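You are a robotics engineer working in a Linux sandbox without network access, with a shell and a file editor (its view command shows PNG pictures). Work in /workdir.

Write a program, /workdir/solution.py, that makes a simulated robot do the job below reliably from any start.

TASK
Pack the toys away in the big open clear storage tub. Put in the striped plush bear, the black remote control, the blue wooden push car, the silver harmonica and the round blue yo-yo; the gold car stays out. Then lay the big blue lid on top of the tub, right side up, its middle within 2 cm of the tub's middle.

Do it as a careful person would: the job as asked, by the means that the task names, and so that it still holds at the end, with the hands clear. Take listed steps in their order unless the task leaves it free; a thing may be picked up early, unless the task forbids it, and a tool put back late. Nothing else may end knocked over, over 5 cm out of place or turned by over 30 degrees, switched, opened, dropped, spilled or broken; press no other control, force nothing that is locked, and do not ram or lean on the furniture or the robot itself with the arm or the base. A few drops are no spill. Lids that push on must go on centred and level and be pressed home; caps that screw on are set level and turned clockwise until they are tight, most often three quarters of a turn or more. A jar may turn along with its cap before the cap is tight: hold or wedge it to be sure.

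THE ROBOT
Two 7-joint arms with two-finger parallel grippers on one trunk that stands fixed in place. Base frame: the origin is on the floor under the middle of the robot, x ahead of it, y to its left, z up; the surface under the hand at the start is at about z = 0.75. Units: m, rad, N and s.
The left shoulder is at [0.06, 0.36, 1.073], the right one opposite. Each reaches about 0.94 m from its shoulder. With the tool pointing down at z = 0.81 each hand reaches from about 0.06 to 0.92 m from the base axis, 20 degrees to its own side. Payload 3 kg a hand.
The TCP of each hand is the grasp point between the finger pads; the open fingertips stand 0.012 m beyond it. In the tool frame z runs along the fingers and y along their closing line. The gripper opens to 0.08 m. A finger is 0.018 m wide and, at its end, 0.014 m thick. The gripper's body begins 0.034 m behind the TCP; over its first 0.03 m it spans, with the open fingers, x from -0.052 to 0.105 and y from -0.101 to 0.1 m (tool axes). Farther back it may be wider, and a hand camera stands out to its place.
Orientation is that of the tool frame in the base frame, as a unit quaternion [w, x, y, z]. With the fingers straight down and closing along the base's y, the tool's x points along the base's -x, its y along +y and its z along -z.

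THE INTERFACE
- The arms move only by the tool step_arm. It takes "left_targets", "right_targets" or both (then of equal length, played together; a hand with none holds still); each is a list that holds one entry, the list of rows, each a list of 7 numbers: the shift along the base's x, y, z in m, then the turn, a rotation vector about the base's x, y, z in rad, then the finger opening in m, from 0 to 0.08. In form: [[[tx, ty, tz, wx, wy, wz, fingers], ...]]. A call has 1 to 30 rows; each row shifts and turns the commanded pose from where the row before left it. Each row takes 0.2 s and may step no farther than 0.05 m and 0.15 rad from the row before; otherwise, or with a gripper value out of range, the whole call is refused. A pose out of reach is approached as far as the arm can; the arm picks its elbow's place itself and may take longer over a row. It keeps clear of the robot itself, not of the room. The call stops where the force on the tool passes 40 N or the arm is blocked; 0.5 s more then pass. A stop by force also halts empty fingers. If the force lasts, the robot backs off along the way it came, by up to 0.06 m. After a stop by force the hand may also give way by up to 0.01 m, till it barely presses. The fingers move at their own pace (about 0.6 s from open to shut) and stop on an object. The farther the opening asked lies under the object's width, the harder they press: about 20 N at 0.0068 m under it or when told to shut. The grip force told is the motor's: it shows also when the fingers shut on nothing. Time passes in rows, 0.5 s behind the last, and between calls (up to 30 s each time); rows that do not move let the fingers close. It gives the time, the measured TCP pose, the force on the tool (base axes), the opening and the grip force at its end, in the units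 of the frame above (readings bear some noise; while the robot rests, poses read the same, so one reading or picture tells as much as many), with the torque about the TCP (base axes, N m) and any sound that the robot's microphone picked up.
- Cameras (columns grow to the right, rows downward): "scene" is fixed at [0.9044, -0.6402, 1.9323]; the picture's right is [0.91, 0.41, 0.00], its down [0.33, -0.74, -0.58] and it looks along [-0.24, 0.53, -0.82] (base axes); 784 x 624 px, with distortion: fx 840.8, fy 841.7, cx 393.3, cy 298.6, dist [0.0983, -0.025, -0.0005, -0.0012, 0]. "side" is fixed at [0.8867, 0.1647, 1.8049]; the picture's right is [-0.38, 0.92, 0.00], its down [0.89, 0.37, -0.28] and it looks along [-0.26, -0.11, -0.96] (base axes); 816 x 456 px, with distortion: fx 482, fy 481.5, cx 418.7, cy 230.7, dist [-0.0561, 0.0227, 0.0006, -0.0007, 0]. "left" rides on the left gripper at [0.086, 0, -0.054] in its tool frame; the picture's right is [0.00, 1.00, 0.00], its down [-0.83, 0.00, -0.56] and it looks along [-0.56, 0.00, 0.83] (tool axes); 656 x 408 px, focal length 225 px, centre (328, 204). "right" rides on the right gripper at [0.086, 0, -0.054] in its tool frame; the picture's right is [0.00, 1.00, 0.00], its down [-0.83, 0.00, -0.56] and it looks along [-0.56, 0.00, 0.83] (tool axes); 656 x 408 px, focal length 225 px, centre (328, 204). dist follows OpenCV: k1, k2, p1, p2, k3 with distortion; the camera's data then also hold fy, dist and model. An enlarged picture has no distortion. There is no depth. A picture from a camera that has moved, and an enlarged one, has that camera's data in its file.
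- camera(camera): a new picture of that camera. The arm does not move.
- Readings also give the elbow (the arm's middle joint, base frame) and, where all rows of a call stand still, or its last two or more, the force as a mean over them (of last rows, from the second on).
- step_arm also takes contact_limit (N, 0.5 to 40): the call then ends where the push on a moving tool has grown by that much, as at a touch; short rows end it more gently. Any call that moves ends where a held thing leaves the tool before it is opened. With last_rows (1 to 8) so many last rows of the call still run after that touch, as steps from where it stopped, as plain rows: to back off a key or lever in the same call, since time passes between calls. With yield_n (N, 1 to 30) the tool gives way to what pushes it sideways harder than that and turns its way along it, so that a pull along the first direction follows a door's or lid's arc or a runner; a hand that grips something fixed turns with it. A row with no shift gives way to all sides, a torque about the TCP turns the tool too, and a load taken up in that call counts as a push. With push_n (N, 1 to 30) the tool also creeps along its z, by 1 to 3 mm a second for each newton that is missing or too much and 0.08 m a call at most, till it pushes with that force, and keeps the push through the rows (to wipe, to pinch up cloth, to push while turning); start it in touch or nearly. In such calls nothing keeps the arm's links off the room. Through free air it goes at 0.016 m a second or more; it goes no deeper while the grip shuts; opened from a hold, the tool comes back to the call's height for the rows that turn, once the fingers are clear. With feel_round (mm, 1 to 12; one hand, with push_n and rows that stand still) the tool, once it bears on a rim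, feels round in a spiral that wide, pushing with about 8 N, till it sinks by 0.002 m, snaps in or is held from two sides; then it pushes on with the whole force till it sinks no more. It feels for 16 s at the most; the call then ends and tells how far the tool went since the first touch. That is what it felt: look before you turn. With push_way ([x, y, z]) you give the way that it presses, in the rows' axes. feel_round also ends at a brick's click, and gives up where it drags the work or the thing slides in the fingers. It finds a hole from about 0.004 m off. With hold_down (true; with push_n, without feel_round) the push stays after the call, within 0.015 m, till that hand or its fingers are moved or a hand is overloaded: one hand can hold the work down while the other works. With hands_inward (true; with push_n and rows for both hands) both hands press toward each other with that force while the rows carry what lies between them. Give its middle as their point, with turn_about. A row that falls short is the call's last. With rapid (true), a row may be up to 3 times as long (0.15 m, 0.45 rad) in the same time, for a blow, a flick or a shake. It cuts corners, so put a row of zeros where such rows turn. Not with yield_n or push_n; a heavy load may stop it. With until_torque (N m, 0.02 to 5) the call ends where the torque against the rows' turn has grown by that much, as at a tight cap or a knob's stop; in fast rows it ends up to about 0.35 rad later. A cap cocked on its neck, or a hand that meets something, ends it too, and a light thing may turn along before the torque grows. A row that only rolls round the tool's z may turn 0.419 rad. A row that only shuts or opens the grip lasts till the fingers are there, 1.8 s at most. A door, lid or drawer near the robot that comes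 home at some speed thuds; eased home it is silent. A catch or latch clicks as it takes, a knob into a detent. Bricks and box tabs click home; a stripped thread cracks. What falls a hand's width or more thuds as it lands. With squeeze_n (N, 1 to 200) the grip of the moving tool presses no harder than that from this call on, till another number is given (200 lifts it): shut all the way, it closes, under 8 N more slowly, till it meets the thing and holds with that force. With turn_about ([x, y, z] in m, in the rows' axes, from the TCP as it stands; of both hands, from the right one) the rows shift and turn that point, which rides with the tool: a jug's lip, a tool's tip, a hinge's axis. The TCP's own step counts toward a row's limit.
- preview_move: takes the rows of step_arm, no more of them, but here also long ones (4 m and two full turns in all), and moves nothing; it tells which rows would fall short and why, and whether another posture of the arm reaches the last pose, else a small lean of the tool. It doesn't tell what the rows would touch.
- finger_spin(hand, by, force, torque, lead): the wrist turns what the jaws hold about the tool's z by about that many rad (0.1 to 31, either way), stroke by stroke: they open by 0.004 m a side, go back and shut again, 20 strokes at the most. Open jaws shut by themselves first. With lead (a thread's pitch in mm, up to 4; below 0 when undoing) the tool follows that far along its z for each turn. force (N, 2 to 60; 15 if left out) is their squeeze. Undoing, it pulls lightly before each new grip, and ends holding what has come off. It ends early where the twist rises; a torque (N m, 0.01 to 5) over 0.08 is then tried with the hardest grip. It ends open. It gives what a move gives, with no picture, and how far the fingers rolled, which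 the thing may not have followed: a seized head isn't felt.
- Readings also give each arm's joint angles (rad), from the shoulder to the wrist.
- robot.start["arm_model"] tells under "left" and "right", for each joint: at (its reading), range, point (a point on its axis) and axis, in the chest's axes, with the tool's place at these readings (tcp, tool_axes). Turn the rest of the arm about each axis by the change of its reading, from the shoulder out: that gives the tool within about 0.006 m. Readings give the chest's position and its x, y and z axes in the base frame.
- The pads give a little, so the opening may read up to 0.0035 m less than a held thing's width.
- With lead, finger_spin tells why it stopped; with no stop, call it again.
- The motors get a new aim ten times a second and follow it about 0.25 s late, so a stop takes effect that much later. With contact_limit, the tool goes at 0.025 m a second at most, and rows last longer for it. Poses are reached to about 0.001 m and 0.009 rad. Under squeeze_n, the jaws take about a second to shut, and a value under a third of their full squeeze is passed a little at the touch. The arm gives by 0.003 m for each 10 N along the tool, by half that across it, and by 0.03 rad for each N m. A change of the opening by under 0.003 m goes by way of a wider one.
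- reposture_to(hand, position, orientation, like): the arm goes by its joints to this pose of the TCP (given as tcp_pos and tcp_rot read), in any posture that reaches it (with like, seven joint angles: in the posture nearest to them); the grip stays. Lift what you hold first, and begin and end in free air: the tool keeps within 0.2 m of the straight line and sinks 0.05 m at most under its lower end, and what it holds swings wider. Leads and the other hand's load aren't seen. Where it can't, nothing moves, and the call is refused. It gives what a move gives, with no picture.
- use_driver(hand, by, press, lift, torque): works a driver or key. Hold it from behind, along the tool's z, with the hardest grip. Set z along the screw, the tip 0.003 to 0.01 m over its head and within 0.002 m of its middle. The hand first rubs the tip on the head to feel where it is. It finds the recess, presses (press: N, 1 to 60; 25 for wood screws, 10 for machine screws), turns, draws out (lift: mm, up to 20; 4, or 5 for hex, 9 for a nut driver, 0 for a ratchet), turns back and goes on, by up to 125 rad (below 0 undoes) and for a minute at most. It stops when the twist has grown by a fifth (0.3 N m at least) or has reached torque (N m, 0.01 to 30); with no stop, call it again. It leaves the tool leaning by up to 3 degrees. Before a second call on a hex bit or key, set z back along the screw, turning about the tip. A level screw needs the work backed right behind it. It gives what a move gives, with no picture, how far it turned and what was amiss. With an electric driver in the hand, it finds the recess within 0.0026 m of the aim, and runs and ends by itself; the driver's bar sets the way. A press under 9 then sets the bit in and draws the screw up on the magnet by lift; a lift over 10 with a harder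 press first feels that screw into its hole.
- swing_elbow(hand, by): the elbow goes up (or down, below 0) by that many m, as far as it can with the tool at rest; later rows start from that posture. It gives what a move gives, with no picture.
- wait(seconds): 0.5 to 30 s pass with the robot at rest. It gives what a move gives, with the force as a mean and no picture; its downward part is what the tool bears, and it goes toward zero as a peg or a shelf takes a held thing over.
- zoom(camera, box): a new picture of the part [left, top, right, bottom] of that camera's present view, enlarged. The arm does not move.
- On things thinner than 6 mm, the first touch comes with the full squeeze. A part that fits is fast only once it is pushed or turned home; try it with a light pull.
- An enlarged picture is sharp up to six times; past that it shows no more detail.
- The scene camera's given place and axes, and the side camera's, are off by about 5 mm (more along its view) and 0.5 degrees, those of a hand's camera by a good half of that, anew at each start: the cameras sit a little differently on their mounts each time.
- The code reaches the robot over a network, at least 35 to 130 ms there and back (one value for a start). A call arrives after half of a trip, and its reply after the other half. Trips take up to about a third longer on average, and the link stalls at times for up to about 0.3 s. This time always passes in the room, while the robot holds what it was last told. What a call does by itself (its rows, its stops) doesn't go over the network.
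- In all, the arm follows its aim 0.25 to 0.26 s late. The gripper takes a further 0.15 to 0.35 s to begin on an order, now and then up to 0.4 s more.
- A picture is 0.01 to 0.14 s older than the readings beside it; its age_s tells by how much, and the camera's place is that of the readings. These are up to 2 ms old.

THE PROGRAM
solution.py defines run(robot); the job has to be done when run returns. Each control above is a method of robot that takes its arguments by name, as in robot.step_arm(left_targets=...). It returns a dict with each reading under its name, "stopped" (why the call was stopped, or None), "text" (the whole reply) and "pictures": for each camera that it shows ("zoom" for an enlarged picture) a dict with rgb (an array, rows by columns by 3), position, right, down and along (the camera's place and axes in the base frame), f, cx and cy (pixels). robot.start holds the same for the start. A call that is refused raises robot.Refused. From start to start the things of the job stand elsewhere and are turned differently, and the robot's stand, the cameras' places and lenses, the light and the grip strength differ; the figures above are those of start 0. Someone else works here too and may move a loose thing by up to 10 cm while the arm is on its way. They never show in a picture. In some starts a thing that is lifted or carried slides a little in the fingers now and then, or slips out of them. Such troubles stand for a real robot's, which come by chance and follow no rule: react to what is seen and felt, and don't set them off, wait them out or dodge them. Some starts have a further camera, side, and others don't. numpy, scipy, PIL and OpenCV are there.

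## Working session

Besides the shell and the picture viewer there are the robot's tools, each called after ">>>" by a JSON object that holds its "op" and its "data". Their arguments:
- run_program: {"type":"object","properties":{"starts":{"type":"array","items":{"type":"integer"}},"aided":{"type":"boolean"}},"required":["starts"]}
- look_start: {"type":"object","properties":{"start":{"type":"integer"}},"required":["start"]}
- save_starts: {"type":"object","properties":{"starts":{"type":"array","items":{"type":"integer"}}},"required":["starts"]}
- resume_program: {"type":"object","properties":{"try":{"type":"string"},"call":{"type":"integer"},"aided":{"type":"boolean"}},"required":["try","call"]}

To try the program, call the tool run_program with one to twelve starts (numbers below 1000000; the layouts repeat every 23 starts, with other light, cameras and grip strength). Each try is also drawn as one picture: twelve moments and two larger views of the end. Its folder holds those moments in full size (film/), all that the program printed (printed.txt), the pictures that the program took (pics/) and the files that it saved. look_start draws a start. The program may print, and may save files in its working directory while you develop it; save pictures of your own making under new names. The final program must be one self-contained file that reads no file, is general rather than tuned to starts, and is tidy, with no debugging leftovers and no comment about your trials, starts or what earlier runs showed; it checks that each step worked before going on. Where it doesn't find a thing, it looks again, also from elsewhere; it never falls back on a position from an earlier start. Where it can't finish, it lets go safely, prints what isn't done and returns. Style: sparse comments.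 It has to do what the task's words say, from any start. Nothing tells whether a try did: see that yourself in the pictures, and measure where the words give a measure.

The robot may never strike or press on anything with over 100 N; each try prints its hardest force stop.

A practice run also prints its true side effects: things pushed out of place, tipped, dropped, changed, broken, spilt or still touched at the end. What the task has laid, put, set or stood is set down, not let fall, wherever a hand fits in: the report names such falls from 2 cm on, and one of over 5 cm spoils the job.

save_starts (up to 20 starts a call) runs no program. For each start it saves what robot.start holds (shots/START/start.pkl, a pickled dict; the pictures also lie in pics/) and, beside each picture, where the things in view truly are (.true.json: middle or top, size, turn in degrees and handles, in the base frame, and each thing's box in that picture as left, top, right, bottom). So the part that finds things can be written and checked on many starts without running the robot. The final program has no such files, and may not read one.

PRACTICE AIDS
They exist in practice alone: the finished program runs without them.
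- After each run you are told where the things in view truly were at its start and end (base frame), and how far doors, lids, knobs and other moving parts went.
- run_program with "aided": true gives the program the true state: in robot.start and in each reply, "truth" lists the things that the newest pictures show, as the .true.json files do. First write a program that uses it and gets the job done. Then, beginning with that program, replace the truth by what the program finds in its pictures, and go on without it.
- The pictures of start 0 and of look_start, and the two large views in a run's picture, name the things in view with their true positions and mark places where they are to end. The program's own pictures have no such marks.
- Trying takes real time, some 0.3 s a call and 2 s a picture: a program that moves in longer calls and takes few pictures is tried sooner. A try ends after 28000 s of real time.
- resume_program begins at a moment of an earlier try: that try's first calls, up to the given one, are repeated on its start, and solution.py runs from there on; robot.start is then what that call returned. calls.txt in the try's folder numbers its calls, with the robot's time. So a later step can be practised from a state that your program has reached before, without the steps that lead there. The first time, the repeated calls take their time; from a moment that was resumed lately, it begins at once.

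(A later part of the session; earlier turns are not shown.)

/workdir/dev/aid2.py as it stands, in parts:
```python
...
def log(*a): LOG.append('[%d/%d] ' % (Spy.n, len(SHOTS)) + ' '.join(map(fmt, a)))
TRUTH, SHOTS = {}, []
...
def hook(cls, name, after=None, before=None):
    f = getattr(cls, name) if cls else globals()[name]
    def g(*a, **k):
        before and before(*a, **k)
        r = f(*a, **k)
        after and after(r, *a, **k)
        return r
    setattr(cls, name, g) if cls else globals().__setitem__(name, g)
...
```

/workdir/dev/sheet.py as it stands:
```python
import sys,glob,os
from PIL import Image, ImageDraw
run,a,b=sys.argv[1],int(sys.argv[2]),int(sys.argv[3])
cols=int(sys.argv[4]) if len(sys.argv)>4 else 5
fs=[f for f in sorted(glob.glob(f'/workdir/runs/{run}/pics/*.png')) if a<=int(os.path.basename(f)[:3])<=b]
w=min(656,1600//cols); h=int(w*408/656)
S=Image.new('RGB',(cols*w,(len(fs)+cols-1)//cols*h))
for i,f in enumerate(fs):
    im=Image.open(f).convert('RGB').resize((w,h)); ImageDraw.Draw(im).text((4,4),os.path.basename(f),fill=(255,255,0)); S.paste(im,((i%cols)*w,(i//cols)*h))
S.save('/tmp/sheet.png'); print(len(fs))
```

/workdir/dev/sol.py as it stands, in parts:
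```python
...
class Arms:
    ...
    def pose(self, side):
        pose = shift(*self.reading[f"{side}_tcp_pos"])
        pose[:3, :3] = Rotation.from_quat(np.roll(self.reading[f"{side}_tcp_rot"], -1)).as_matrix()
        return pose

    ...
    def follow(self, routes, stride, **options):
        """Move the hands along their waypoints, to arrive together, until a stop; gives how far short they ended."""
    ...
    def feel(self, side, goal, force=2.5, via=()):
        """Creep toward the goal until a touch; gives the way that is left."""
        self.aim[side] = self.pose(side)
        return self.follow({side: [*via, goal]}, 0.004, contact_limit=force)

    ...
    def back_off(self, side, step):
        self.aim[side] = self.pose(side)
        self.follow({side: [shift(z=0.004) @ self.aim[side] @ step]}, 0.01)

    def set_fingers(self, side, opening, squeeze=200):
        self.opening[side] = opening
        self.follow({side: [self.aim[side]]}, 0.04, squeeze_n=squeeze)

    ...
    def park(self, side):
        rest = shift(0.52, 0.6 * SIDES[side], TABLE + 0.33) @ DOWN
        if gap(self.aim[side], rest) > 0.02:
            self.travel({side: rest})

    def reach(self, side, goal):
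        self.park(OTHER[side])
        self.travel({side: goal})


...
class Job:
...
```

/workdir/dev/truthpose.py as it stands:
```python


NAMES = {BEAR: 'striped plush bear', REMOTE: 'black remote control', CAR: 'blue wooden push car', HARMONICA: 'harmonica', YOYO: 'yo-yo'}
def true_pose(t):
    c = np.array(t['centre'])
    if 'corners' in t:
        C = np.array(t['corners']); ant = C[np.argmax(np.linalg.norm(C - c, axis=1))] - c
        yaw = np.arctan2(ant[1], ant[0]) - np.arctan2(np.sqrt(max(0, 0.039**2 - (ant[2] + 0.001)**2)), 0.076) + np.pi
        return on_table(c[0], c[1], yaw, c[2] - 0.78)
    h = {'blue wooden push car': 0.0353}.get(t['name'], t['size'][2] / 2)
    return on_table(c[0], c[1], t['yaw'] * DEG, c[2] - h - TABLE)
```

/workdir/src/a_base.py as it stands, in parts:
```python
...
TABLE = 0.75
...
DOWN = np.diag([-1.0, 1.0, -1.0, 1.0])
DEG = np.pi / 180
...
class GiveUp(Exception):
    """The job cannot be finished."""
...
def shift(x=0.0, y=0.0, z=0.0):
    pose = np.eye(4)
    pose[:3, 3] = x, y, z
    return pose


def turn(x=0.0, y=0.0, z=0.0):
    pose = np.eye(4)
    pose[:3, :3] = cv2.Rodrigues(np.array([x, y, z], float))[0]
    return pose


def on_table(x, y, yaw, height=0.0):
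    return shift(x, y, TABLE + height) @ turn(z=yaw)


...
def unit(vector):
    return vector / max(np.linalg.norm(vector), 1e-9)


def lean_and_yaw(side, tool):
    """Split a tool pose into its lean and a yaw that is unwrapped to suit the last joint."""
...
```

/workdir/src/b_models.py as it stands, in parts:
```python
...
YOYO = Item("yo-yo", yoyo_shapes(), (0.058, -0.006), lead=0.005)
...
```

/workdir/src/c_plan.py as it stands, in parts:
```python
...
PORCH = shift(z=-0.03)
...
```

View /tmp/a.png

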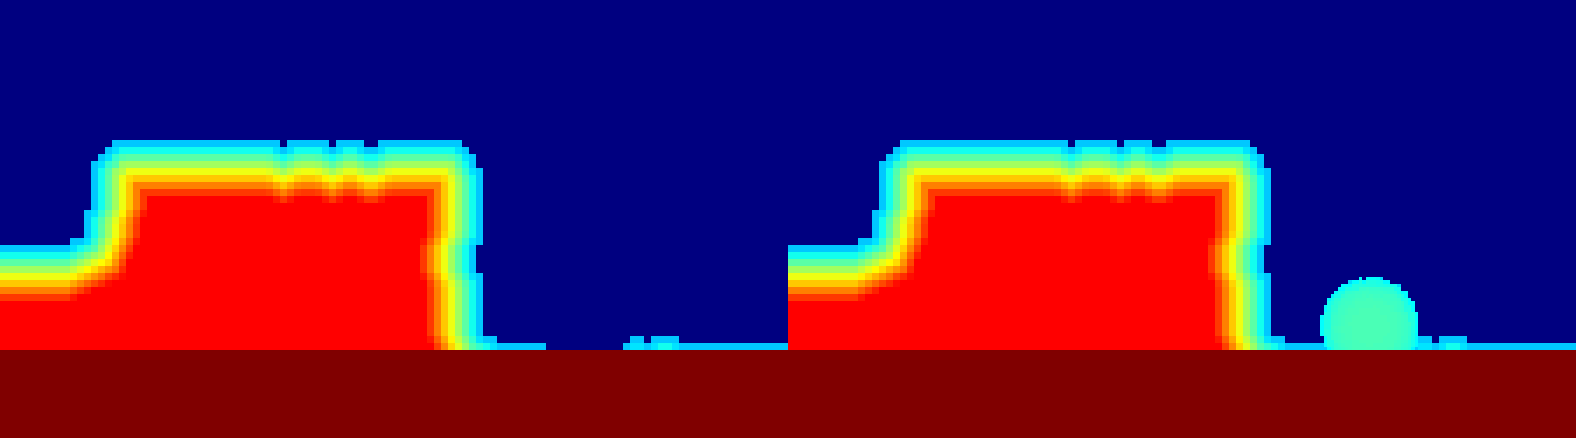

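```bash
cd /workdir; cat dev/build.sh dev/e28.py dev/e30.py dev/aid2.py dev/brief.sh; cat dev/stub.py
```

```text
#!/bin/bash
cd /workdir; cat src/[a-z]_*.py > dev/sol.py; cat dev/sol.py "$@" > solution.py


_find = World.find
def find(w, item, views):
    t = TRUTH.get(NAMES[item])
    if not w.mapped and t and item in TOYS and w.in_tub(np.array(t['centre'])):
        w.put(item, Sighting(item.shapes[0], true_pose(t))); return True
    return _find(w, item, views)
World.find = find


def fol(r, a, routes, stride, **o):
    if 'push_n' in o or 'contact_limit' in o:
        s = next(iter(routes)); log('   follow', o, a.pose(s)[:3, 3], 'goal', routes[s][-1][:3, 3], a.reading[s + '_contact_force'], str(a.reading['stopped'])[:60])
hook(Arms, 'follow', fol)
def lidstate(r, a, side, opening, squeeze=200):
    t = TRUTH['blue tub lid']; log('   fingers', opening, 'width', a.width(side), a.reading[side + '_contact_force'], 'lid', t['centre'], t.get('tilt'))
hook(Arms, 'set_fingers', lidstate)


import pickle, time, traceback
np.set_printoptions(precision=3, suppress=True, linewidth=200)
NAMES[LID] = 'blue tub lid'
def fmt(x):
    if isinstance(x, (float, np.floating)): return '%.3f' % x
    if isinstance(x, tuple): return '(' + ' '.join(map(fmt, x)) + ')'
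    return str(x)
LOG = []
def log(*a): LOG.append('[%d/%d] ' % (Spy.n, len(SHOTS)) + ' '.join(map(fmt, a)))
TRUTH, SHOTS = {}, []
WATCH = [*NAMES.values(), 'clear storage tub', 'gold toy car']
class Spy:
    n = 0
    def __init__(s, r): s.r = r; s.start = r.start; s.Refused = r.Refused; s.note(r.start)
    def note(s, o):
        for t in o.get('truth') or ():
            old = TRUTH.get(t['name'])
            if old and t['name'] in WATCH and 'left_width' in o:
                d = np.subtract(t['centre'], old['centre'])
                if np.linalg.norm(d) > 0.004 and (o['left_gripper_force'] < 3 and o['right_gripper_force'] < 3 or t['name'] in WATCH[-2:]): log('   t %.0f %s moved' % (o['clock'], t['name']), d, 'tilt', t.get('tilt'))
            TRUTH[t['name']] = t
        if o.get('stopped') and 'as much as was asked' not in o['stopped']: log('   STOP', o['stopped'][:160])
        return o
    def __getattr__(s, k):
        def f(**a):
            Spy.n += 1
            try: o = s.note(getattr(s.r, k)(**a))
            except s.Refused as e: log('   REFUSED', k, str(e)[:200]); raise
            if k == 'reposture_to': log('   reposture', a['hand'], np.array(a['like']), np.array(o[a['hand'] + '_joint angles']))
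            return o
        return f
def terr(item, th):
    t = TRUTH.get(NAMES[item])
    if not t: return ''
    h = {BEAR: 0.03, CAR: 0.0353}.get(item, th.shape.height / 2) if th.shape is item.shapes[0] else th.shape.height / 2
    e = (apply(th.pose, [0, 0, h]) - t['centre']) * 1000
    dy = wrap(yaw_of(th.pose) - yaw_of(true_pose(t)), th.shape.period * DEG or 1e-6) / DEG
    return '%s%s e%s y%.0f t%.0f/%s s%.2f' % (item.name.split()[-1][:4], item.shapes.index(th.shape) or '', e.round().astype(int), dy, th.tilt / DEG, t.get('tilt'), th.score)
def tuberr(w):
    t = TRUTH.get('clear storage tub')
    return t and 'tub e%s y%.0f' % (((w.tub[:2, 3] - t['centre'][:2]) * 1000).round().astype(int), wrap(yaw_of(w.tub) / DEG - t['yaw'], 90))
def hook(cls, name, after=None, before=None):
    f = getattr(cls, name) if cls else globals()[name]
    def g(*a, **k):
        before and before(*a, **k)
        r = f(*a, **k)
        after and after(r, *a, **k)
        return r
    setattr(cls, name, g) if cls else globals().__setitem__(name, g)
def shot(v, w, side):
    tag = '/'.join(f.name for f in traceback.extract_stack()[-7:-2] if f.name != 'g')
    p = dict(rgb=cv2.imencode('.png', v.rgb)[1], f=v.f, cx=v.centre[0] + .5, cy=v.centre[1] + .5, position=v.given[:3, 3], right=v.given[:3, 0], down=v.given[:3, 1], along=v.given[:3, 2])
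    SHOTS.append(dict(tag=tag, side=side, pic=p, truth=dict(TRUTH), mounts=w.mounts, tub=w.tub, things={i.name: (i.shapes.index(t.shape), t.pose) for i, t in w.things.items()}, lost={i.name: p for i, p in w.lost.items()}, last={k: x for k, x in w.arms.reading.items() if k not in ('pictures', 'truth', 'text')}))
hook(World, 'shoot', shot)
hook(World, 'survey', lambda r, w: log('survey', tuberr(w), *[terr(i, t) for i, t in w.things.items()]))
hook(World, 'inspect', lambda r, w: log('inspect', tuberr(w), *[terr(i, t) for i, t in w.things.items() if w.in_tub(t.middle)]))
hook(World, 'find', lambda r, w, i, v: len(v) < 4 and log('find', terr(i, w.things[i]) if r else 'FAILED'))
hook(World, 'recheck', lambda r, w, i, s: log('  recheck', terr(i, r), 'drift', drift(w.things[i], r)))
hook(World, 'track_tub', lambda r, w, v, h=(): (h or not r) and log('  track', r, tuberr(w)))
hook(Job, 'take', lambda r, j, i, g: log('  width', j.arms.width(g.side)), lambda j, i, g: log('TAKE', i.name, g.side, 'cost', g.cost, 'grip', (g.grip.x, g.grip.angle, g.grip.risk), 'lean', (lean_and_yaw(g.side, g.tool)[0][:2] / DEG).round()))
hook(Job, 'draw', None, lambda j, t, g, m, l: log('  DRAW', m, l))
hook(Job, 'drag', None, lambda j, t, g, m, top: log('DRAG', top, t.name, g.side, 'cost', g.cost, 'x', g.grip.x, 'at', g.tool[:3, 3], 'lean', (lean_and_yaw(g.side, g.tool)[0][:2] / DEG).round(), m))
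hook(Job, 'stow', None, lambda j, t, sh, g, s: log('  stow fall', s.fall, 'cost', s.cost, 'rest', s.rest[2, 3] - TABLE))
hook(Arms, 'feel', lambda r, *a, **k: r > 0.003 and log('  feel left', r))
hook(Halt, '__init__', lambda r, h, m: log('HALT', m[:100]))
hook(None, 'fit_held_lid', lambda r, *a: log('  held', terr(LID, r)))
def keyval(r, w, th):
    d = SHOTS[-1]; p = dict(d['pic']); p['rgb'] = cv2.imdecode(p['rgb'], 1); v = View(d['side'], p, .08, w.mounts[d['side']])
    key = apply(th.pose, next(q.skin for q in th.shape.parts if q.colour == 'orange')); k = TRUTH.get('orange forward key'); t = TRUTH['black remote control']
    log('TEST key', r, 'val', float(np.mean(sample(v.paints['orange'], v.project(key)[None]))), 'shape', REMOTE.shapes.index(th.shape), 'tilt', t.get('tilt'), 'key err', k and np.subtract(k['centre'], key.mean(0)))
hook(World, 'shows_key', keyval)
hook(Job, 'haul', lambda r, j, p, m: log('TEST hauled', j.hauled, 'yaw', yaw_of(j.world.tub) / DEG), lambda j, p, m: log('TEST HAUL', p.side, p.tool[:3, 3], m, 'yaw', yaw_of(j.world.tub) / DEG))
hook(Job, 'let_go', None, lambda j, o: j.grasp.grip.z == TUB_HEIGHT and log('TEST rim', j.arms.width(j.grasp.side), j.arms.reading[j.grasp.side + '_contact_force']))
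_run = run
def run(robot):
    t = time.process_time()
    try: _run(Spy(robot))
    finally:
        pickle.dump(SHOTS, open('shots.pkl', 'wb')); log('cpu', time.process_time() - t)
        open('log.txt', 'w').write('\n'.join(LOG) + '\n')
#!/bin/bash
# brief.sh RUN : notable events of each try
for d in /workdir/runs/$1_start*; do echo "== ${d##*_} $(cat $d/printed.txt 2>/dev/null | tr -d '\n' | cut -c1-200)"
python - $d <<'P'
import sys,re
for l in open(sys.argv[1]+'/log.txt'):
    l=re.sub(' +',' ',l.strip()); show=False
    if re.search('HALT|FAILED|REFUSED|DRAW|DRAG|TEST|track False',l): show=True
    if 'STOP' in l and 'left the tool' not in l: show=True
    m=re.search(r'moved \[(.*)\]',l)
    if m:
        d=[abs(float(x)) for x in m[1].split()]; show=max(d)>.02 or 'gold' in l or ('tub moved' in l and max(d)>.007)
    m=re.search(r'feel left (\S+)',l)
    if m: show=float(m[1])>.0075
    m=re.search(r'TAKE.*cost (\S+)',l)
    if m: show=float(m[1])>7
    if 'survey' in l and not re.match(r'\[2[0-5]/12',l): show=True
    if show: print('  ',re.sub(r'stopped in row (\d+) \(\w+ hand\): ',r'row \1 ',l)[:110])
P
done
def run(robot):
    s = robot.start
    print({k[5:]: s[k] for k in ("left_tcp_pos", "left_tcp_rot", "left_contact_force", "left_joint angles", "left_elbow")}, s["stopped"])
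    for c in ("scene", "right"):
        r = robot.camera(camera=c)
```

```bash
cd /workdir; cat src/b_models.py
```

```text
# ---------------------------------------------------------------- shapes

def box_skin(centre, half, step):
    axes = [np.linspace(-1, 1, max(2, int(np.ceil(2 * h / step)) + 1)) for h in half]
    grid = np.stack(np.meshgrid(*axes), -1).reshape(-1, 3)
    return grid[np.abs(grid).max(1) == 1] * half + centre


def block(centre, half, powers=(10, 10), axis=2):
    """Points on a superellipsoid, which ranges from a ball (powers 2, 2) over a drum to a box."""
    cube = box_skin(np.zeros(3), half, 0.003) / half
    a, b, c = np.abs(np.roll(cube, 2 - axis, 1)).T
    n, m = powers
    return cube / (((a ** n + b ** n) ** (m / n) + c ** m) ** (1 / m))[:, None] * half + centre


# The upright flanks of glossy things mirror the table, so they have colours of their own.
GLOSSY = {"black": "black flank", "steel": "steel flank"}
KEYS = ("orange", "black flank")


class Part:
    """A convex piece of one colour."""

    def __init__(self, colour, skin):
        self.colour, self.skin = colour, skin
        self.low, self.high = skin.min(0), skin.max(0)
        ways = box_skin(np.zeros(3), np.ones(3), 0.2)
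        self.hull = skin[np.unique((skin @ ways.T).argmax(0))]


@dataclass(frozen=True)
class Grip:
    """Where the TCP goes on a thing, the width there and the closing line's turn. A risky grip only draws it nearer."""
    x: float
    z: float
    width: float
    angle: float = 0.0
    y: float = 0.0
    risk: float = 0.0
    leeway: float = 0.007


def underside(points, cell):
    points = points[np.argsort(points[:, 2])]
    return points[np.unique(np.round(points[:, :2] / cell), axis=0, return_index=True)[1]]


class Shape:
    """A thing in one way of lying: x along it, the origin under its middle.

    The first part bears the others. Perches are places along x where a fingertip may bear on it.
    The period is the turn, in degrees, after which it looks the same.
    """

    def __init__(self, pieces, grips=(), perches=(0.0,), roll=0, period=360):
        pieces = [(colour, apply(turn(x=roll * DEG), skin)) for colour, skin in pieces]
        body = np.vstack([skin for colour, skin in pieces if colour not in KEYS])
        low, high = body.min(0), body.max(0)
        self.parts = []
        for colour, skin in pieces:
            skin = skin - (0, (low[1] + high[1]) / 2, low[2])
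            if colour in GLOSSY:
                self.parts += [Part(colour, skin[skin[:, 2] > skin[:, 2].max() - 0.005]), Part(GLOSSY[colour], skin)]
            else:
                self.parts.append(Part(colour, skin))
        self.grips, self.perches, self.period, self.round = grips, perches, period, period == 0
        self.skin = np.vstack([part.skin for part in self.parts])
        self.hull = np.vstack([part.hull for part in self.parts])
        self.height = high[2] - low[2]
        self.middle = np.array([0, 0, self.height / 2])
        self.sole = underside(self.skin, 0.005)
        self.keys_take_load = np.ptp(self.skin[:, 2]) > self.height + 0.002


@dataclass(eq=False)
class Item:
    """The first shape is the usual one. The berth is along and across the tub, with the bear's wall below 0.

    The lead is how far ahead of its middle a fingertip can drag it without its tipping or rolling.
    """
    name: str
    shapes: list
    berth: tuple = ()
    soft: bool = False
    lead: float = np.inf


def bear_shapes():
    body = block((0.002, 0, 0.0315), (0.052, 0.035, 0.0315), (2, 3), 0)
    pieces = []
    for colour, start, end in (("white", -0.0065, 0.005), ("fur", -1, -0.0065), ("wool", 0.005, 1)):
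        band = body[(body[:, 0] > start - 0.003) & (body[:, 0] < end + 0.003)]
        pieces.append((colour, np.clip(band, (start, -1, -1), (end, 1, 1))))
    grips = [Grip(x, 0.038, 0.066, risk=2 * (x != 0)) for x in (0.0, -0.025, 0.025)]
    return [Shape(pieces, grips, (-0.04, 0.04))]


def remote_shapes():
    """Its keys are on one face of its front half, and no finger may come on that face or its opposite."""
    pieces = [("black", block((-0.037, 0, 0.0155), (0.023, 0.0145, 0.0155), (4, 20))),
              ("black", block((0.022, 0, 0.0155), (0.037, 0.012, 0.014))),
              ("orange", block((-0.032, -0.0158, 0.0165), (0.008, 0.0027, 0.007))),
              ("black flank", block((-0.002, -0.0138, 0.0165), (0.007, 0.0027, 0.007)))]
    rear = [Grip(0.024, 0.022, 0.024), Grip(0.046, 0.022, 0.024, risk=2)]
    past_keys = [replace(grip, width=0.029) for grip in rear] + [Grip(-0.037, 0.022, 0.031, risk=3)]
    return ([Shape(pieces, rear, (0.0, -0.024, 0.024, -0.044, 0.046), roll) for roll in (0, 180)]
            + [Shape(pieces, past_keys, (0.03, 0.048), roll) for roll in (90, -90)])


CABIN = -0.009


def car_shapes():
    pieces = [("blue", block((0, 0, 0.024), (0.0625, 0.02, 0.015))),
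              ("tan", block((CABIN, 0, 0.0505), (0.0285, 0.018, 0.0115), (8, 8)))]
    pieces += [("tan", block((x, y, 0.016), (0.016, 0.005, 0.016), (2, 10), 1))
               for x, y in product((-0.038, 0.038), (-0.026, 0.026))]
    upright = [Grip(-0.002, 0.054, 0.037), Grip(CABIN, 0.055, 0.057, np.pi / 2)]
    upright += [Grip(CABIN, 0.058, 0.057, np.pi / 2, y, 2 + 60 * abs(y)) for y in (-0.018, -0.009, 0.009, 0.018)]
    upright += [Grip(x, 0.058, 0.037, risk=2) for x in (-0.03, 0.013)]
    upright += [Grip(x, 0.032, 0.062, risk=2) for x in (-0.044, 0.044)]
    shapes = [Shape(pieces, upright, (-0.053, 0.045))]
    for s in (1, -1):
        ends = [Grip(x, 0.046, 0.039, y=s * 0.0115, risk=2) for x in (-0.05, 0.042)]
        shapes.append(Shape(pieces, [Grip(0.0, 0.042, 0.053, y=-s * 0.0045)] + ends, roll=s * 90))
    ends = [Grip(x, 0.048, 0.062, risk=2) for x in (-0.04, 0.04)]
    return shapes + [Shape(pieces, [Grip(0.0, 0.044, 0.04)] + ends, roll=180)]


def harmonica_shapes():
    pieces = [("steel", block((0, 0, 0.0105), (0.051, 0.014, 0.0105), (20, 10)))]
    perches = (0.0, -0.022, 0.022, -0.042, 0.042)
    return [Shape(pieces, [Grip(x, z, width, risk=2 * (x != 0)) for x in (0.0, -0.034, 0.034)], perches, roll, 180)
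            for roll, z, width in ((0, 0.018, 0.028), (90, 0.021, 0.022))]


def yoyo_shapes():
    pieces = [("blue", block((0, 0, z), (0.0275, 0.0275, 0.0085), (2, 3))) for z in (0.0085, 0.0275)]
    # Pinched too far short of its middle, it squirts away.
    flat = [Grip(x, 0.029, 0.055, risk=risk, leeway=min(0.007, 0.0195 - x))
            for x, risk in ((0.0, 0), (0.006, 2), (0.01, 2.6), (0.013, 3.6), (0.0145, 4.8), (0.016, 6.5), (0.0175, 10))]
    on_edge = [Grip(0.0, 0.036, 0.036)] + [Grip(x, 0.036, 0.036, risk=2) for x in (-0.014, 0.014)]
    return [Shape(pieces, flat, (0.0, 0.008, 0.014, 0.019), period=0), Shape(pieces, on_edge, roll=90, period=180)]


BEAR = Item("plush bear", bear_shapes(), (0.0, -0.062), soft=True, lead=-0.038)
REMOTE = Item("remote control", remote_shapes(), (-0.034, 0.006))
CAR = Item("push car", car_shapes(), (-0.014, 0.057))
HARMONICA = Item("harmonica", harmonica_shapes(), (-0.036, 0.006))
YOYO = Item("yo-yo", yoyo_shapes(), (0.058, -0.006), lead=0.005)
TOYS = (BEAR, REMOTE, CAR, HARMONICA, YOYO)

TUB_RIM, TUB_HEIGHT, TUB_FLOOR = 0.1205, 0.108, 0.004
TUB_WALL, TUB_TAPER = 0.0975, 0.182
HEADROOM = 0.096
LID_BEAD, LID_SEAT = 0.1212, 0.100


def squircle(half, z, count=96, power=3.08):
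    angle = np.linspace(0, 2 * np.pi, count, endpoint=False)
    c, s = np.cos(angle), np.sin(angle)
    radius = half / (np.abs(c) ** power + np.abs(s) ** power) ** (1 / power)
    return np.column_stack([radius * c, radius * s, np.full(count, z)])


TUB = Shape([("milky", np.vstack([squircle(0.099, 0), squircle(0.123, TUB_HEIGHT)]))])
LID_RINGS = (0.1269, 0), (0.1259, 0.0115), (0.122, 0.014), (0.117, 0.014), (0.112, 0.014)
LID_SHAPE = Shape([("azure", np.vstack([squircle(half, z, 160) for half, z in LID_RINGS]))], period=90)
LID = Item("lid", [LID_SHAPE])

# Sections of a finger: tool z, and how far its two faces lie outside the pad.
FINGER = ((0.012, 0, 0.014), (0.004, 0, 0.015), (-0.006, 0, 0.016), (-0.015, 0.01, 0.021), (-0.025, 0.01, 0.026))


@lru_cache(maxsize=None)
def hand_skin(opening):
    """Points on the fingers, the gripper's body, its camera and the wrist, in the tool frame."""
    lens = shift(0.0925, 0, -0.066) @ turn(y=-34 * DEG)
    stalk = shift(0.055, 0, -0.086) @ turn(y=-20 * DEG)
    skins = [box_skin((0, 0, -0.073), (0.021, 0.1, 0.038), 0.008),
             box_skin((0, 0, -0.085), (0.031, 0.05, 0.025), 0.012),
             box_skin((-0.038, 0, -0.066), (0.014, 0.016, 0.02), 0.008),
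             apply(lens, box_skin((0, 0, 0), (0.012, 0.012, 0.012), 0.008)),
             apply(stalk, box_skin((0, 0, 0), (0.03, 0.005, 0.005), 0.008)),
             box_skin((0, -0.06, -0.135), (0.025, 0.03, 0.02), 0.015)]
    skins += [squircle(0.046, z, 24, 2) for z in np.arange(-0.25, -0.11, 0.015)]
    for s in (-1, 1):
        for z, inner, outer in FINGER:
            centre = (0, s * (opening + inner + outer) / 2, z)
            skins.append(box_skin(centre, (0.0095, (outer - inner) / 2, 0), 0.005))
    return np.unique(np.vstack(skins), axis=0)


@dataclass
class Sighting:
    shape: Shape
    pose: np.ndarray
    score: float = 0.0

    @property
    def middle(self):
        return apply(self.pose, self.shape.middle)

    @property
    def tilt(self):
        return np.arccos(min(1, self.pose[2, 2]))

    @property
    def bottom(self):
        return apply(self.pose, self.shape.hull)[:, 2].min()

    @property
    def top(self):
        return apply(self.pose, self.shape.hull)[:, 2].max()
```

```bash
cd /workdir; cat > dev/e31.py <<'E'


def fol(r, a, routes, stride, **o):
    if DRAGGING:
        s = next(iter(routes)); rd = a.reading; t = a.robot.camera(camera=s)
        log('   follow', o, a.pose(s)[:3, 3], 'goal', routes[s][-1][:3, 3], 'lean', (lean_and_yaw(s, a.pose(s))[0][:2] / DEG).round(), rd[s + '_contact_force'], str(rd['stopped'])[:60], 'yoyo', TRUTH[NAMES[YOYO]]['centre'], np.array(rd[s + '_joint angles']))
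        if 'push_n' in o: log(rd['text'][:500])
DRAGGING = []
hook(Arms, 'follow', fol)
def stop(*a): raise GiveUp('test')
hook(Job, 'drag', stop, lambda *a: DRAGGING.append(1))
E
dev/build.sh dev/truthpose.py dev/aid2.py dev/e28.py dev/e31.py
```

```text
(no output)
```

>>> {"op": "resume_program", "data": {"try": "088_start436", "call": 117, "aided": true}}

```text
start 436: the program ran to its end; ended at 396 s after 55 calls; force stops 0; side effects: none; picture: runs/089_start436/film.png
truly, at the start (base frame, m): striped plush bear middle [0.543, -0.238, 0.78]; clear storage tub middle [0.482, 0.014, 0.804], turned -86.0 degrees; blue wooden push car middle [0.639, 0.301, 0.785], turned 84.0 degrees; black remote control middle [0.703, -0.382, 0.765], turned -25.0 degrees; yo-yo middle [0.918, -0.113, 0.768], turned 62.0 degrees; harmonica middle [0.772, -0.024, 0.76], turned -100.0 degrees; blue tub lid middle [0.317, -0.29, 0.757], turned -90.0 degrees; battery middle [0.56, 0.285, 0.761], turned 3.0 degrees; rear push car wheels middle [0.635, 0.263, 0.766], turned to 0.0 degrees (shut 0.0, open 360.0); battery middle [0.56, 0.32, 0.761], turned 0.0 degrees; orange forward key middle [0.667, -0.383, 0.767], slid to -0.0 (shut 0.0, open 0.002); white battery tray middle [0.56, 0.32, 0.757], turned -90.0 degrees; battery middle [0.56, 0.355, 0.761], turned -3.0 degrees; front push car wheels middle [0.643, 0.339, 0.766], turned to 0.0 degrees (shut 0.0, open 360.0); left car door middle [0.667, -0.497, 0.779], turned to 0.0 degrees (shut 0.0, open 60.0); black reverse key middle [0.696, -0.394, 0.766], slid to -0.0 (shut 0.0, open 0.002)
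truly, at the end (base frame, m): striped plush bear middle [0.492, -0.053, 0.786]; clear storage tub middle [0.482, 0.014, 0.804], turned -86.0 degrees; blue wooden push car middle [0.47, 0.065, 0.789], turned -176.0 degrees; black remote control middle [0.446, 0.016, 0.769], turned 4.0 degrees; yo-yo middle [0.927, -0.119, 0.768], turned 54.0 degrees; harmonica middle [0.444, 0.009, 0.795], turned 4.0 degrees; blue tub lid middle [0.317, -0.29, 0.757], turned -90.0 degrees; sponge middle [0.55, 0.495, 0.766]; plastic cup middle [0.675, 0.52, 0.8], turned -90.0 degrees; rear axle middle [0.61, -0.532, 0.765], turned to -0.0 degrees (shut 0.0, open 360.0); right car door middle [0.668, -0.564, 0.779], turned to 0.0 degrees (shut 0.0, open 60.0); gold toy car middle [0.662, -0.531, 0.781], turned -89.0 degrees; left car door middle [0.667, -0.497, 0.779], turned to 0.0 degrees (shut 0.0, open 60.0); small steel screwdriver middle [0.638, -0.635, 0.754], turned -149.0 degrees; surface spray bottle trigger middle [0.844, 0.52, 0.93], turned to -0.0 degrees (shut 0.0, open 20.0); left front wheel middle [0.714, -0.494, 0.765], turned to 0.0 degrees (shut 0.0, open 360.0)
truly, parts that move: rear push car wheels turns from 0 (shut) to 360 (open) degrees: 0 at the start, 0 to 4.1 on the way, 2.4 at the end; orange forward key slides from 0 (shut) to 2 (open) mm: -0 at the start, -0 to -0 on the way, -0 at the end; front push car wheels turns from 0 (shut) to 360 (open) degrees: 0 at the start, -3.4 to 4.1 on the way, -3.4 at the end; left car door turns from 0 (shut) to 60 (open) degrees: 0 at the start, 0 to 0 on the way, 0 at the end; black reverse key slides from 0 (shut) to 2 (open) mm: -0 at the start, -0 to -0 on the way, -0 at the end; kitchen scale tare button slides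 from 0 (shut) to 2 (open) mm: -0 at the start, -0 to -0 on the way, -0 at the end; surface spray bottle trigger turns from 0 (shut) to 20 (open) degrees: -0 at the start, -0 to -0 on the way, -0 at the end; rear axle turns from 0 (shut) to 360 (open) degrees: -0 at the start, -0 to -0 on the way, -0 at the end
Stopped, because test. Not in place: yo-yo, lid
```

```bash
cd /workdir; cat runs/089_start436/log.txt | tr -s ' '; ls runs/089_start436/pics | grep png | tail -9 | tr '\n' ' '; ls runs/089_start436/film
```

```text
[22/12] survey tub e[1 0] y-0 lid e[ 1 -1 0] y-0 t0/0 s0.93 bear e[0 0 0] y0 t0/None s0.00 car e[0 0 0] y0 t0/0 s0.00 yo-y e[ 3 -1 0] y-0 t0/0 s0.83 cont e[0 0 0] y0 t0/0 s0.00 harm e[0 0 0] y0 t0/2 s0.00
[24/12] reposture right [0.805 0.593 0. 1.358 0. 1.642 0.098] [0.782 0.593 0.035 1.358 0.026 1.642 0.089]
[29/14] inspect tub e[0 0] y-0 bear e[ 0 -3 2] y7 t7/None s0.58 car e[ 1 0 -2] y-1 t2/0 s0.78 cont e[0 0 0] y-0 t0/0 s0.00 harm e[0 0 0] y-0 t0/2 s0.00
[29/14] DRAG True yo-yo right cost 8.014 x 0.000 at [ 0.917 -0.112 0.8 ] lean [-16. -50.] [-0.041 -0.006 0. ]
[31/14] follow {} [0.519 0.599 1.079] goal [0.52 0.6 1.08] lean [0. 0.] [-0.9, 0.0, 0.2] None yoyo [0.918, -0.113, 0.768] [-0.126 -0.096 -0.344 2.154 -0.04 1.084 -0.454]
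[33/14] follow {} [ 0.521 -0.602 1.08 ] goal [ 0.52 -0.6 1.08] lean [ 0. -0.] [0.4, 0.3, -0.1] None yoyo [0.918, -0.113, 0.768] [ 0.178 -0.11 -0.642 2.147 -0.073 1.082 -0.431]
[34/14] reposture right [-0.483 -0.087 0. 2.148 0. 1.079 -0.486] [-0.314 -0.087 -0.164 2.147 -0.014 1.08 -0.476]
[37/14] follow {} [ 0.915 -0.113 0.911] goal [ 0.917 -0.112 0.91 ] lean [-16. -50.] [-0.3, -0.5, -0.2] None yoyo [0.918, -0.113, 0.768] [ 0.34 1.133 -0.056 0.925 -1.023 0.525 -1.728]
[39/14] follow {'squeeze_n': 10} [ 0.915 -0.113 0.91 ] goal [ 0.917 -0.112 0.91 ] lean [-16. -50.] [1.4, 0.0, -0.1] None yoyo [0.918, -0.113, 0.768] [ 0.34 1.131 -0.056 0.929 -1.021 0.525 -1.73 ]
[41/14] follow {} [ 0.894 -0.106 0.867] goal [ 0.895 -0.105 0.867] lean [-16. -50.] [0.8, -0.3, -0.6] None yoyo [0.918, -0.113, 0.768] [ 0.389 1.127 -0.122 1.028 -1.098 0.468 -1.573]
[44/14] follow {'contact_limit': 2} [ 0.917 -0.112 0.801] goal [ 0.917 -0.112 0.785] lean [-16. -50.] [0.0, 0.3, 0.8] stopped in row 4 (right hand): the force on the tool changed yoyo [0.918, -0.113, 0.768] [ 0.337 1.478 -0.068 0.574 -0.993 0.532 -1.737]
[44/14] feel left 0.015
[46/14] follow {'push_n': 4, 'push_way': [0, 0, -1]} [ 0.876 -0.118 0.803] goal [ 0.876 -0.118 0.801] lean [-15. -50.] [-0.5, 1.7, 4.7] None yoyo [0.899, -0.116, 0.777] [ 0.424 1.19 -0.208 1.066 -1.169 0.389 -1.414]
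[46/14] clock: 382.3
left_tcp_pos: [0.5193, 0.5988, 1.0787]
left_tcp_rot: [-0.003, 0.002, 1.0, 0.001]
left_contact_force: [0.7, 0.5, -0.7]
left_moment: [-0.01, 0.0, -0.03]
left_width: 0.0796
left_gripper_force: 0.1
left_joint angles: [-0.126, -0.098, -0.344, 2.155, -0.04, 1.082, -0.452]
left_elbow: [0.1008, 0.392, 1.3949]
right_tcp_pos: [0.8764, -0.1181, 0.8032]
right_tcp_rot: [0.065, 0.889, -0.137, 0.433]
right_contact_force: [-0.5, 1.7, 4.7]
right_moment: [0.09, -0.05, 0.04]
right_width: 0.0001
right_
[48/14] follow {} [ 0.854 -0.112 0.824] goal [ 0.854 -0.111 0.826] lean [-16. -49.] [-0.1, 0.4, 0.3] None yoyo [0.927, -0.119, 0.768] [ 0.478 1.075 -0.241 1.225 -1.216 0.379 -1.337]
[50/14] follow {'squeeze_n': 200} [ 0.854 -0.112 0.824] goal [ 0.854 -0.111 0.826] lean [-16. -49.] [0.5, 0.3, 0.4] None yoyo [0.927, -0.119, 0.768] [ 0.478 1.075 -0.241 1.225 -1.216 0.379 -1.337]
[52/14] follow {} [ 0.853 -0.112 0.898] goal [ 0.854 -0.111 0.9 ] lean [-16. -49.] [0.3, 0.4, 0.1] None yoyo [0.927, -0.119, 0.768] [ 0.463 0.913 -0.199 1.326 -1.169 0.415 -1.45 ]
[55/14] follow {} [ 0.519 -0.599 1.079] goal [ 0.52 -0.6 1.08] lean [-0. 0.] [0.4, 0.1, 0.0] None yoyo [0.927, -0.119, 0.768] [-0.211 -0.098 -0.262 2.157 -0.03 1.08 -0.461]
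[55/14] cpu 7.365
186_right.png 188_right.png 191_right.png 194_right.png 196_right.png 198_right.png 200_right.png 202_right.png 206_right.png 00_0s.png
01_22s.png
02_56s.png
03_79s.png
04_107s.png
05_133s.png
06_169s.png
07_210s.png
08_252s.png
09_297s.png
10_351s.png
11_396s.png
```

```bash
cd /workdir; python3 dev/sheet.py 089_start436 191 200 3; grep -l "DRAG.*yo-yo" runs/*/log.txt | while read f; do echo == $f; grep -A4 "DRAG.*yo-yo" $f | tr -s ' ' | cut -c1-150 | grep -v "inspect\|reposture"; done
```

```text
5
== runs/065_start1/log.txt
[441/106] DRAG yo-yo left cost 5.445 x 0.019 at [ 0.569 -0.164 0.797] lean [ 0. -0.] [-0.027 0.122 -0. ]
[448/106] feel left 0.016
[449/106] t 1147 clear storage tub moved [-0.003 0.04 0. ] tilt 0
[450/106] t 1149 clear storage tub moved [0. 0.018 0. ] tilt 0
== runs/065_start20/log.txt
[318/77] DRAG yo-yo left cost 6.875 x 0.000 at [0.389 0.424 0.801] lean [-30. -4.] [ 0.043 -0.117 -0. ]
[323/77] feel left 0.015
[328/77] TESTED yo-yo
[334/79] find yo-y e[1 1 0] y-0 t0/0 s0.72
== runs/065_start5/log.txt
[298/73] DRAG yo-yo left cost 5.449 x 0.019 at [ 0.383 -0.051 0.797] lean [ 0. -0.] [ 0.03 0.121 -0. ]
[305/73] feel left 0.016
[306/73] t 800 clear storage tub moved [0.014 0.044 0. ] tilt 0
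[307/73] t 802 clear storage tub moved [0.005 0.019 0. ] tilt 0
== runs/067_start85/log.txt
[136/41] DRAG yo-yo left cost 10.952 x 0.019 at [0.878 0.027 0.8 ] lean [ 9. -41.] [-0.067 0.129 0. ]
[142/41] feel left 0.017
[143/41] t 355 clear storage tub moved [-0.048 0.097 0. ] tilt 0
[144/41] t 358 clear storage tub moved [-0.014 0.045 0.001] tilt 1
[145/41] t 360 clear storage tub moved [-0.006 0.006 -0.001] tilt 0
== runs/080_start394/log.txt
[33/14] DRAG True yo-yo left cost 7.390 x 0.014 at [0.923 0.119 0.8 ] lean [-15. -39.] [-0.018 -0.034 0. ]
[39/14] feel left 0.016
[52/16] find yo-y e[0 0 0] y0 t0/0 s0.87
== runs/081_start394/log.txt
[51/19] DRAG True yo-yo left cost 7.390 x 0.014 at [0.923 0.12 0.8 ] lean [-19. -38.] [-0.067 -0.073 0. ]
[57/19] feel left 0.016
[66/21] find yo-y e[0 0 0] y0 t0/0 s0.88
[70/23] TAKE yo-yo left cost 2.125 grip (0.000 0.000 0) lean [-15. -30.]
== runs/089_start436/log.txt
[29/14] DRAG True yo-yo right cost 8.014 x 0.000 at [ 0.917 -0.112 0.8 ] lean [-16. -50.] [-0.041 -0.006 0. ]
[31/14] follow {} [0.519 0.599 1.079] goal [0.52 0.6 1.08] lean [0. 0.] [-0.9, 0.0, 0.2] None yoyo [0.918, -0.113, 0.768] [-0.126 -0.096 -0.344 2.154 
[33/14] follow {} [ 0.521 -0.602 1.08 ] goal [ 0.52 -0.6 1.08] lean [ 0. -0.] [0.4, 0.3, -0.1] None yoyo [0.918, -0.113, 0.768] [ 0.178 -0.11 -0.642 2
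[37/14] follow {} [ 0.915 -0.113 0.911] goal [ 0.917 -0.112 0.91 ] lean [-16. -50.] [-0.3, -0.5, -0.2] None yoyo [0.918, -0.113, 0.768] [ 0.34 1.133 -
```

View /tmp/sheet.png

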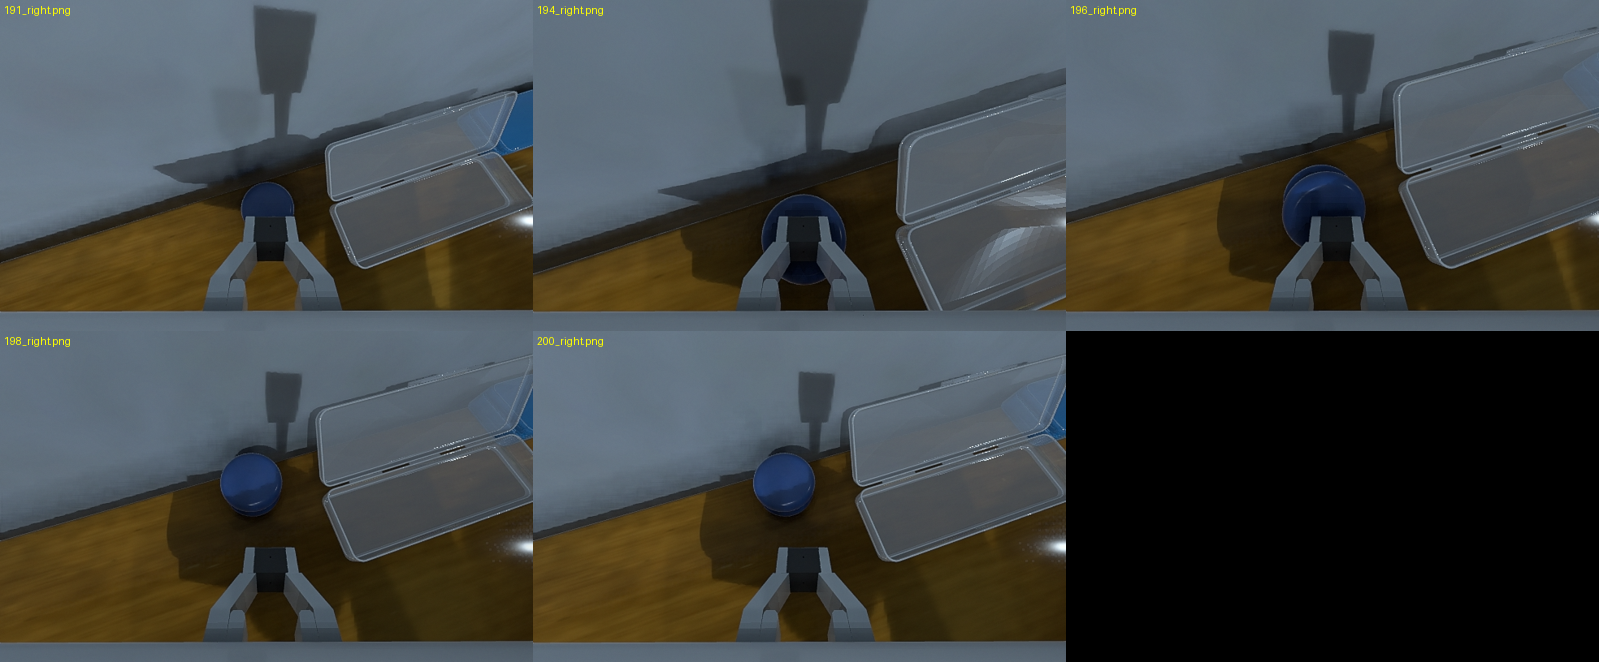

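```bash
cd /workdir; cat > dev/e32.py <<'E'


def _run(robot):
    job = Job(robot); arms = job.arms; side = 'right'
    def where():
        robot.camera(camera=side); t = TRUTH[NAMES[YOYO]]; return np.array(t['centre']), t.get('tilt')
    arms.park('left')
    arms.reach(side, shift(0.7, -0.22, TABLE + 0.25) @ DOWN)
    arms.set_fingers(side, 0.0, 10)
    home = where()[0] * (1, 1, 0) + (-0.03, -0.02, 0)
    for pitch, d, push in ((50, 0, 4), (0, 0, 4), (50, .004, 4), (0, .004, 4), (50, .008, 4), (0, .008, 4), (50, .014, 4), (0, .014, 4), (50, 0, 1.5), (0, 0.019, 4)):
        p, tilt = where()
        if tilt > 10: break
        move = np.array([-0.06, 0, 0]) if pitch else np.r_[home[:2] + (0.03, 0) - p[:2], 0]
        if np.linalg.norm(move) < 0.03: move = np.array([0, -0.04, 0])
        spot = p - d * unit(move)
        tool = on_table(*spot[:2], np.pi if pitch else -np.pi / 2 + np.pi, 0.036) @ turn(y=pitch * DEG) @ DOWN @ shift(0.009 * np.sign(pitch), 0, -0.012)
        arms.follow({side: [shift(z=0.1) @ tool, shift(z=0.015) @ tool]}, 0.03)
        left = arms.feel(side, shift(z=-0.015) @ tool, 2)
        a = arms.pose(side)[:3, 3]
        arms.follow({side: [shift(*move) @ arms.aim[side]]}, 0.004, push_n=push, push_way=[0, 0, -1])
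        f = arms.reading[side + '_contact_force']; b = arms.pose(side)[:3, 3]; q, t1 = where()
        arms.back_off(side, PORCH); arms.follow({side: [shift(z=0.08) @ arms.aim[side]]}, 0.03); r, t2 = where()
        log('TEST', pitch, d, push, 'left', left, 'hand', b - a, 'force', f, 'yoyo', q - p, t1, 'after', r - p, t2)
E
dev/build.sh dev/truthpose.py dev/aid2.py dev/e32.py
```

```text
(no output)
```

>>> {"op": "resume_program", "data": {"try": "088_start436", "call": 166, "aided": true}}

```text
start 436: the program ran to its end; ended at 624 s after 96 calls; force stops 0; side effects: clear case was pushed out of place; picture: runs/090_start436/film.png
truly, at the start (base frame, m): striped plush bear middle [0.543, -0.238, 0.78]; clear storage tub middle [0.482, 0.014, 0.804], turned -86.0 degrees; blue wooden push car middle [0.639, 0.301, 0.785], turned 84.0 degrees; black remote control middle [0.703, -0.382, 0.765], turned -25.0 degrees; yo-yo middle [0.918, -0.113, 0.768], turned 62.0 degrees; harmonica middle [0.772, -0.024, 0.76], turned -100.0 degrees; blue tub lid middle [0.317, -0.29, 0.757], turned -90.0 degrees; battery middle [0.56, 0.285, 0.761], turned 3.0 degrees; rear push car wheels middle [0.635, 0.263, 0.766], turned to 0.0 degrees (shut 0.0, open 360.0); battery middle [0.56, 0.32, 0.761], turned 0.0 degrees; orange forward key middle [0.667, -0.383, 0.767], slid to -0.0 (shut 0.0, open 0.002); white battery tray middle [0.56, 0.32, 0.757], turned -90.0 degrees; battery middle [0.56, 0.355, 0.761], turned -3.0 degrees; front push car wheels middle [0.643, 0.339, 0.766], turned to 0.0 degrees (shut 0.0, open 360.0); left car door middle [0.667, -0.497, 0.779], turned to 0.0 degrees (shut 0.0, open 60.0); black reverse key middle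 [0.696, -0.394, 0.766], slid to -0.0 (shut 0.0, open 0.002)
truly, at the end (base frame, m): striped plush bear middle [0.492, -0.053, 0.786]; clear storage tub middle [0.482, 0.014, 0.804], turned -86.0 degrees; blue wooden push car middle [0.47, 0.065, 0.789], turned -176.0 degrees; black remote control middle [0.446, 0.016, 0.769], turned 4.0 degrees; yo-yo middle [0.742, -0.258, 0.768], turned 67.0 degrees; harmonica middle [0.444, 0.009, 0.795], turned 4.0 degrees; blue tub lid middle [0.317, -0.29, 0.757], turned -90.0 degrees; clear pencil case middle [0.872, -0.287, 0.772], turned -90.0 degrees; clear pencil case lid middle [0.944, -0.288, 0.774], turned to 140.4 degrees (shut 0.0, open 110.0); left front wheel middle [0.714, -0.494, 0.765], turned to 0.0 degrees (shut 0.0, open 360.0); left car door middle [0.667, -0.497, 0.779], turned to 0.0 degrees (shut 0.0, open 60.0); gold toy car middle [0.662, -0.531, 0.781], turned -89.0 degrees; blue pencil case lid middle [0.923, -0.497, 0.776], turned to -0.0 degrees (shut 0.0, open 110.0); sponge middle [0.55, 0.495, 0.766]; plastic cup middle [0.675, 0.52, 0.8], turned -90.0 degrees; rear axle middle [0.61, -0.532, 0.765], turned to -0.0 degrees (shut 0.0, open 360.0)
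truly, parts that move: rear push car wheels turns from 0 (shut) to 360 (open) degrees: 0 at the start, 0 to 2.4 on the way, 2.4 at the end; orange forward key slides from 0 (shut) to 2 (open) mm: -0 at the start, -0 to -0 on the way, -0 at the end; front push car wheels turns from 0 (shut) to 360 (open) degrees: 0 at the start, -3.4 to 0 on the way, -3.4 at the end; left car door turns from 0 (shut) to 60 (open) degrees: 0 at the start, 0 to 0 on the way, 0 at the end; black reverse key slides from 0 (shut) to 2 (open) mm: -0 at the start, -0 to -0 on the way, -0 at the end; rear axle turns from 0 (shut) to 360 (open) degrees: -0 at the start, -0 to -0 on the way, -0 at the end; right car door turns from 0 (shut) to 60 (open) degrees: 0 at the start, 0 to 0 on the way, 0 at the end; surface spray bottle trigger turns from 0 (shut) to 20 (open) degrees: -0 at the start, -0 to -0 on the way, -0 at the end
```

```bash
cd /workdir; grep "TEST\|STOP\|HALT" runs/090_start436/log.txt | tr -s ' '
```

```text
[15/0] TEST 50 0 4 left 0.015 hand [-0.06 0. -0.016] force [-0.7, -0.4, 0.8] yoyo [0.013 0.005 0. ] 0 after [0.013 0.005 0. ] 0
[24/0] TEST 0 0 4 left 0.015 hand [ 0. -0.04 0.001] force [-0.9, 1.9, 5.0] yoyo [ 0.002 -0.021 0.001] 5 after [ 0.002 -0.021 0. ] 0
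[33/0] TEST 50 0.004 4 left 0.015 hand [-0.06 -0. -0.016] force [0.1, -0.4, -0.2] yoyo [-0.006 0. 0. ] 0 after [-0.006 0. 0. ] 0
[42/0] TEST 0 0.004 4 left 0.015 hand [ 0.001 -0.039 0. ] force [-1.2, 1.9, 4.7] yoyo [ 0.001 -0.033 0. ] 0 after [ 0.001 -0.035 0. ] 0
[51/0] TEST 50 0.008 4 left 0.015 hand [-0.06 0. -0.017] force [0.4, 1.1, 0.3] yoyo [0. 0. 0.] 0 after [0. 0. 0.] 0
[60/0] TEST 0 0.008 4 left 0.015 hand [-0.011 0.031 -0. ] force [-0.7, -0.7, 2.9] yoyo [-0.007 0.022 0. ] 0 after [-0.007 0.022 0. ] 0
[69/0] TEST 50 0.014 4 left 0.015 hand [-0.06 0.001 -0.001] force [0.0, -0.1, 3.2] yoyo [-0.024 -0.001 0.005] 15 after [-0.018 0.003 0. ] 0
[78/0] TEST 0 0.014 4 left 0.015 hand [ 0. -0.039 0. ] force [-0.1, 1.9, 4.2] yoyo [ 0.001 -0.034 0. ] 0 after [ 0.001 -0.035 0. ] 0
[87/0] TEST 50 0 1.500 left 0.015 hand [-0.06 0. -0.007] force [-0.8, -0.3, -0.1] yoyo [-0.001 -0.001 0. ] 0 after [-0.001 -0.001 0. ] 0
[96/0] TEST 0 0.019 4 left 0.015 hand [ 0.015 0.042 -0. ] force [-0.7, -0.8, 2.3] yoyo [0.01 0.025 0. ] 0 after [0.009 0.025 0. ] 0
```

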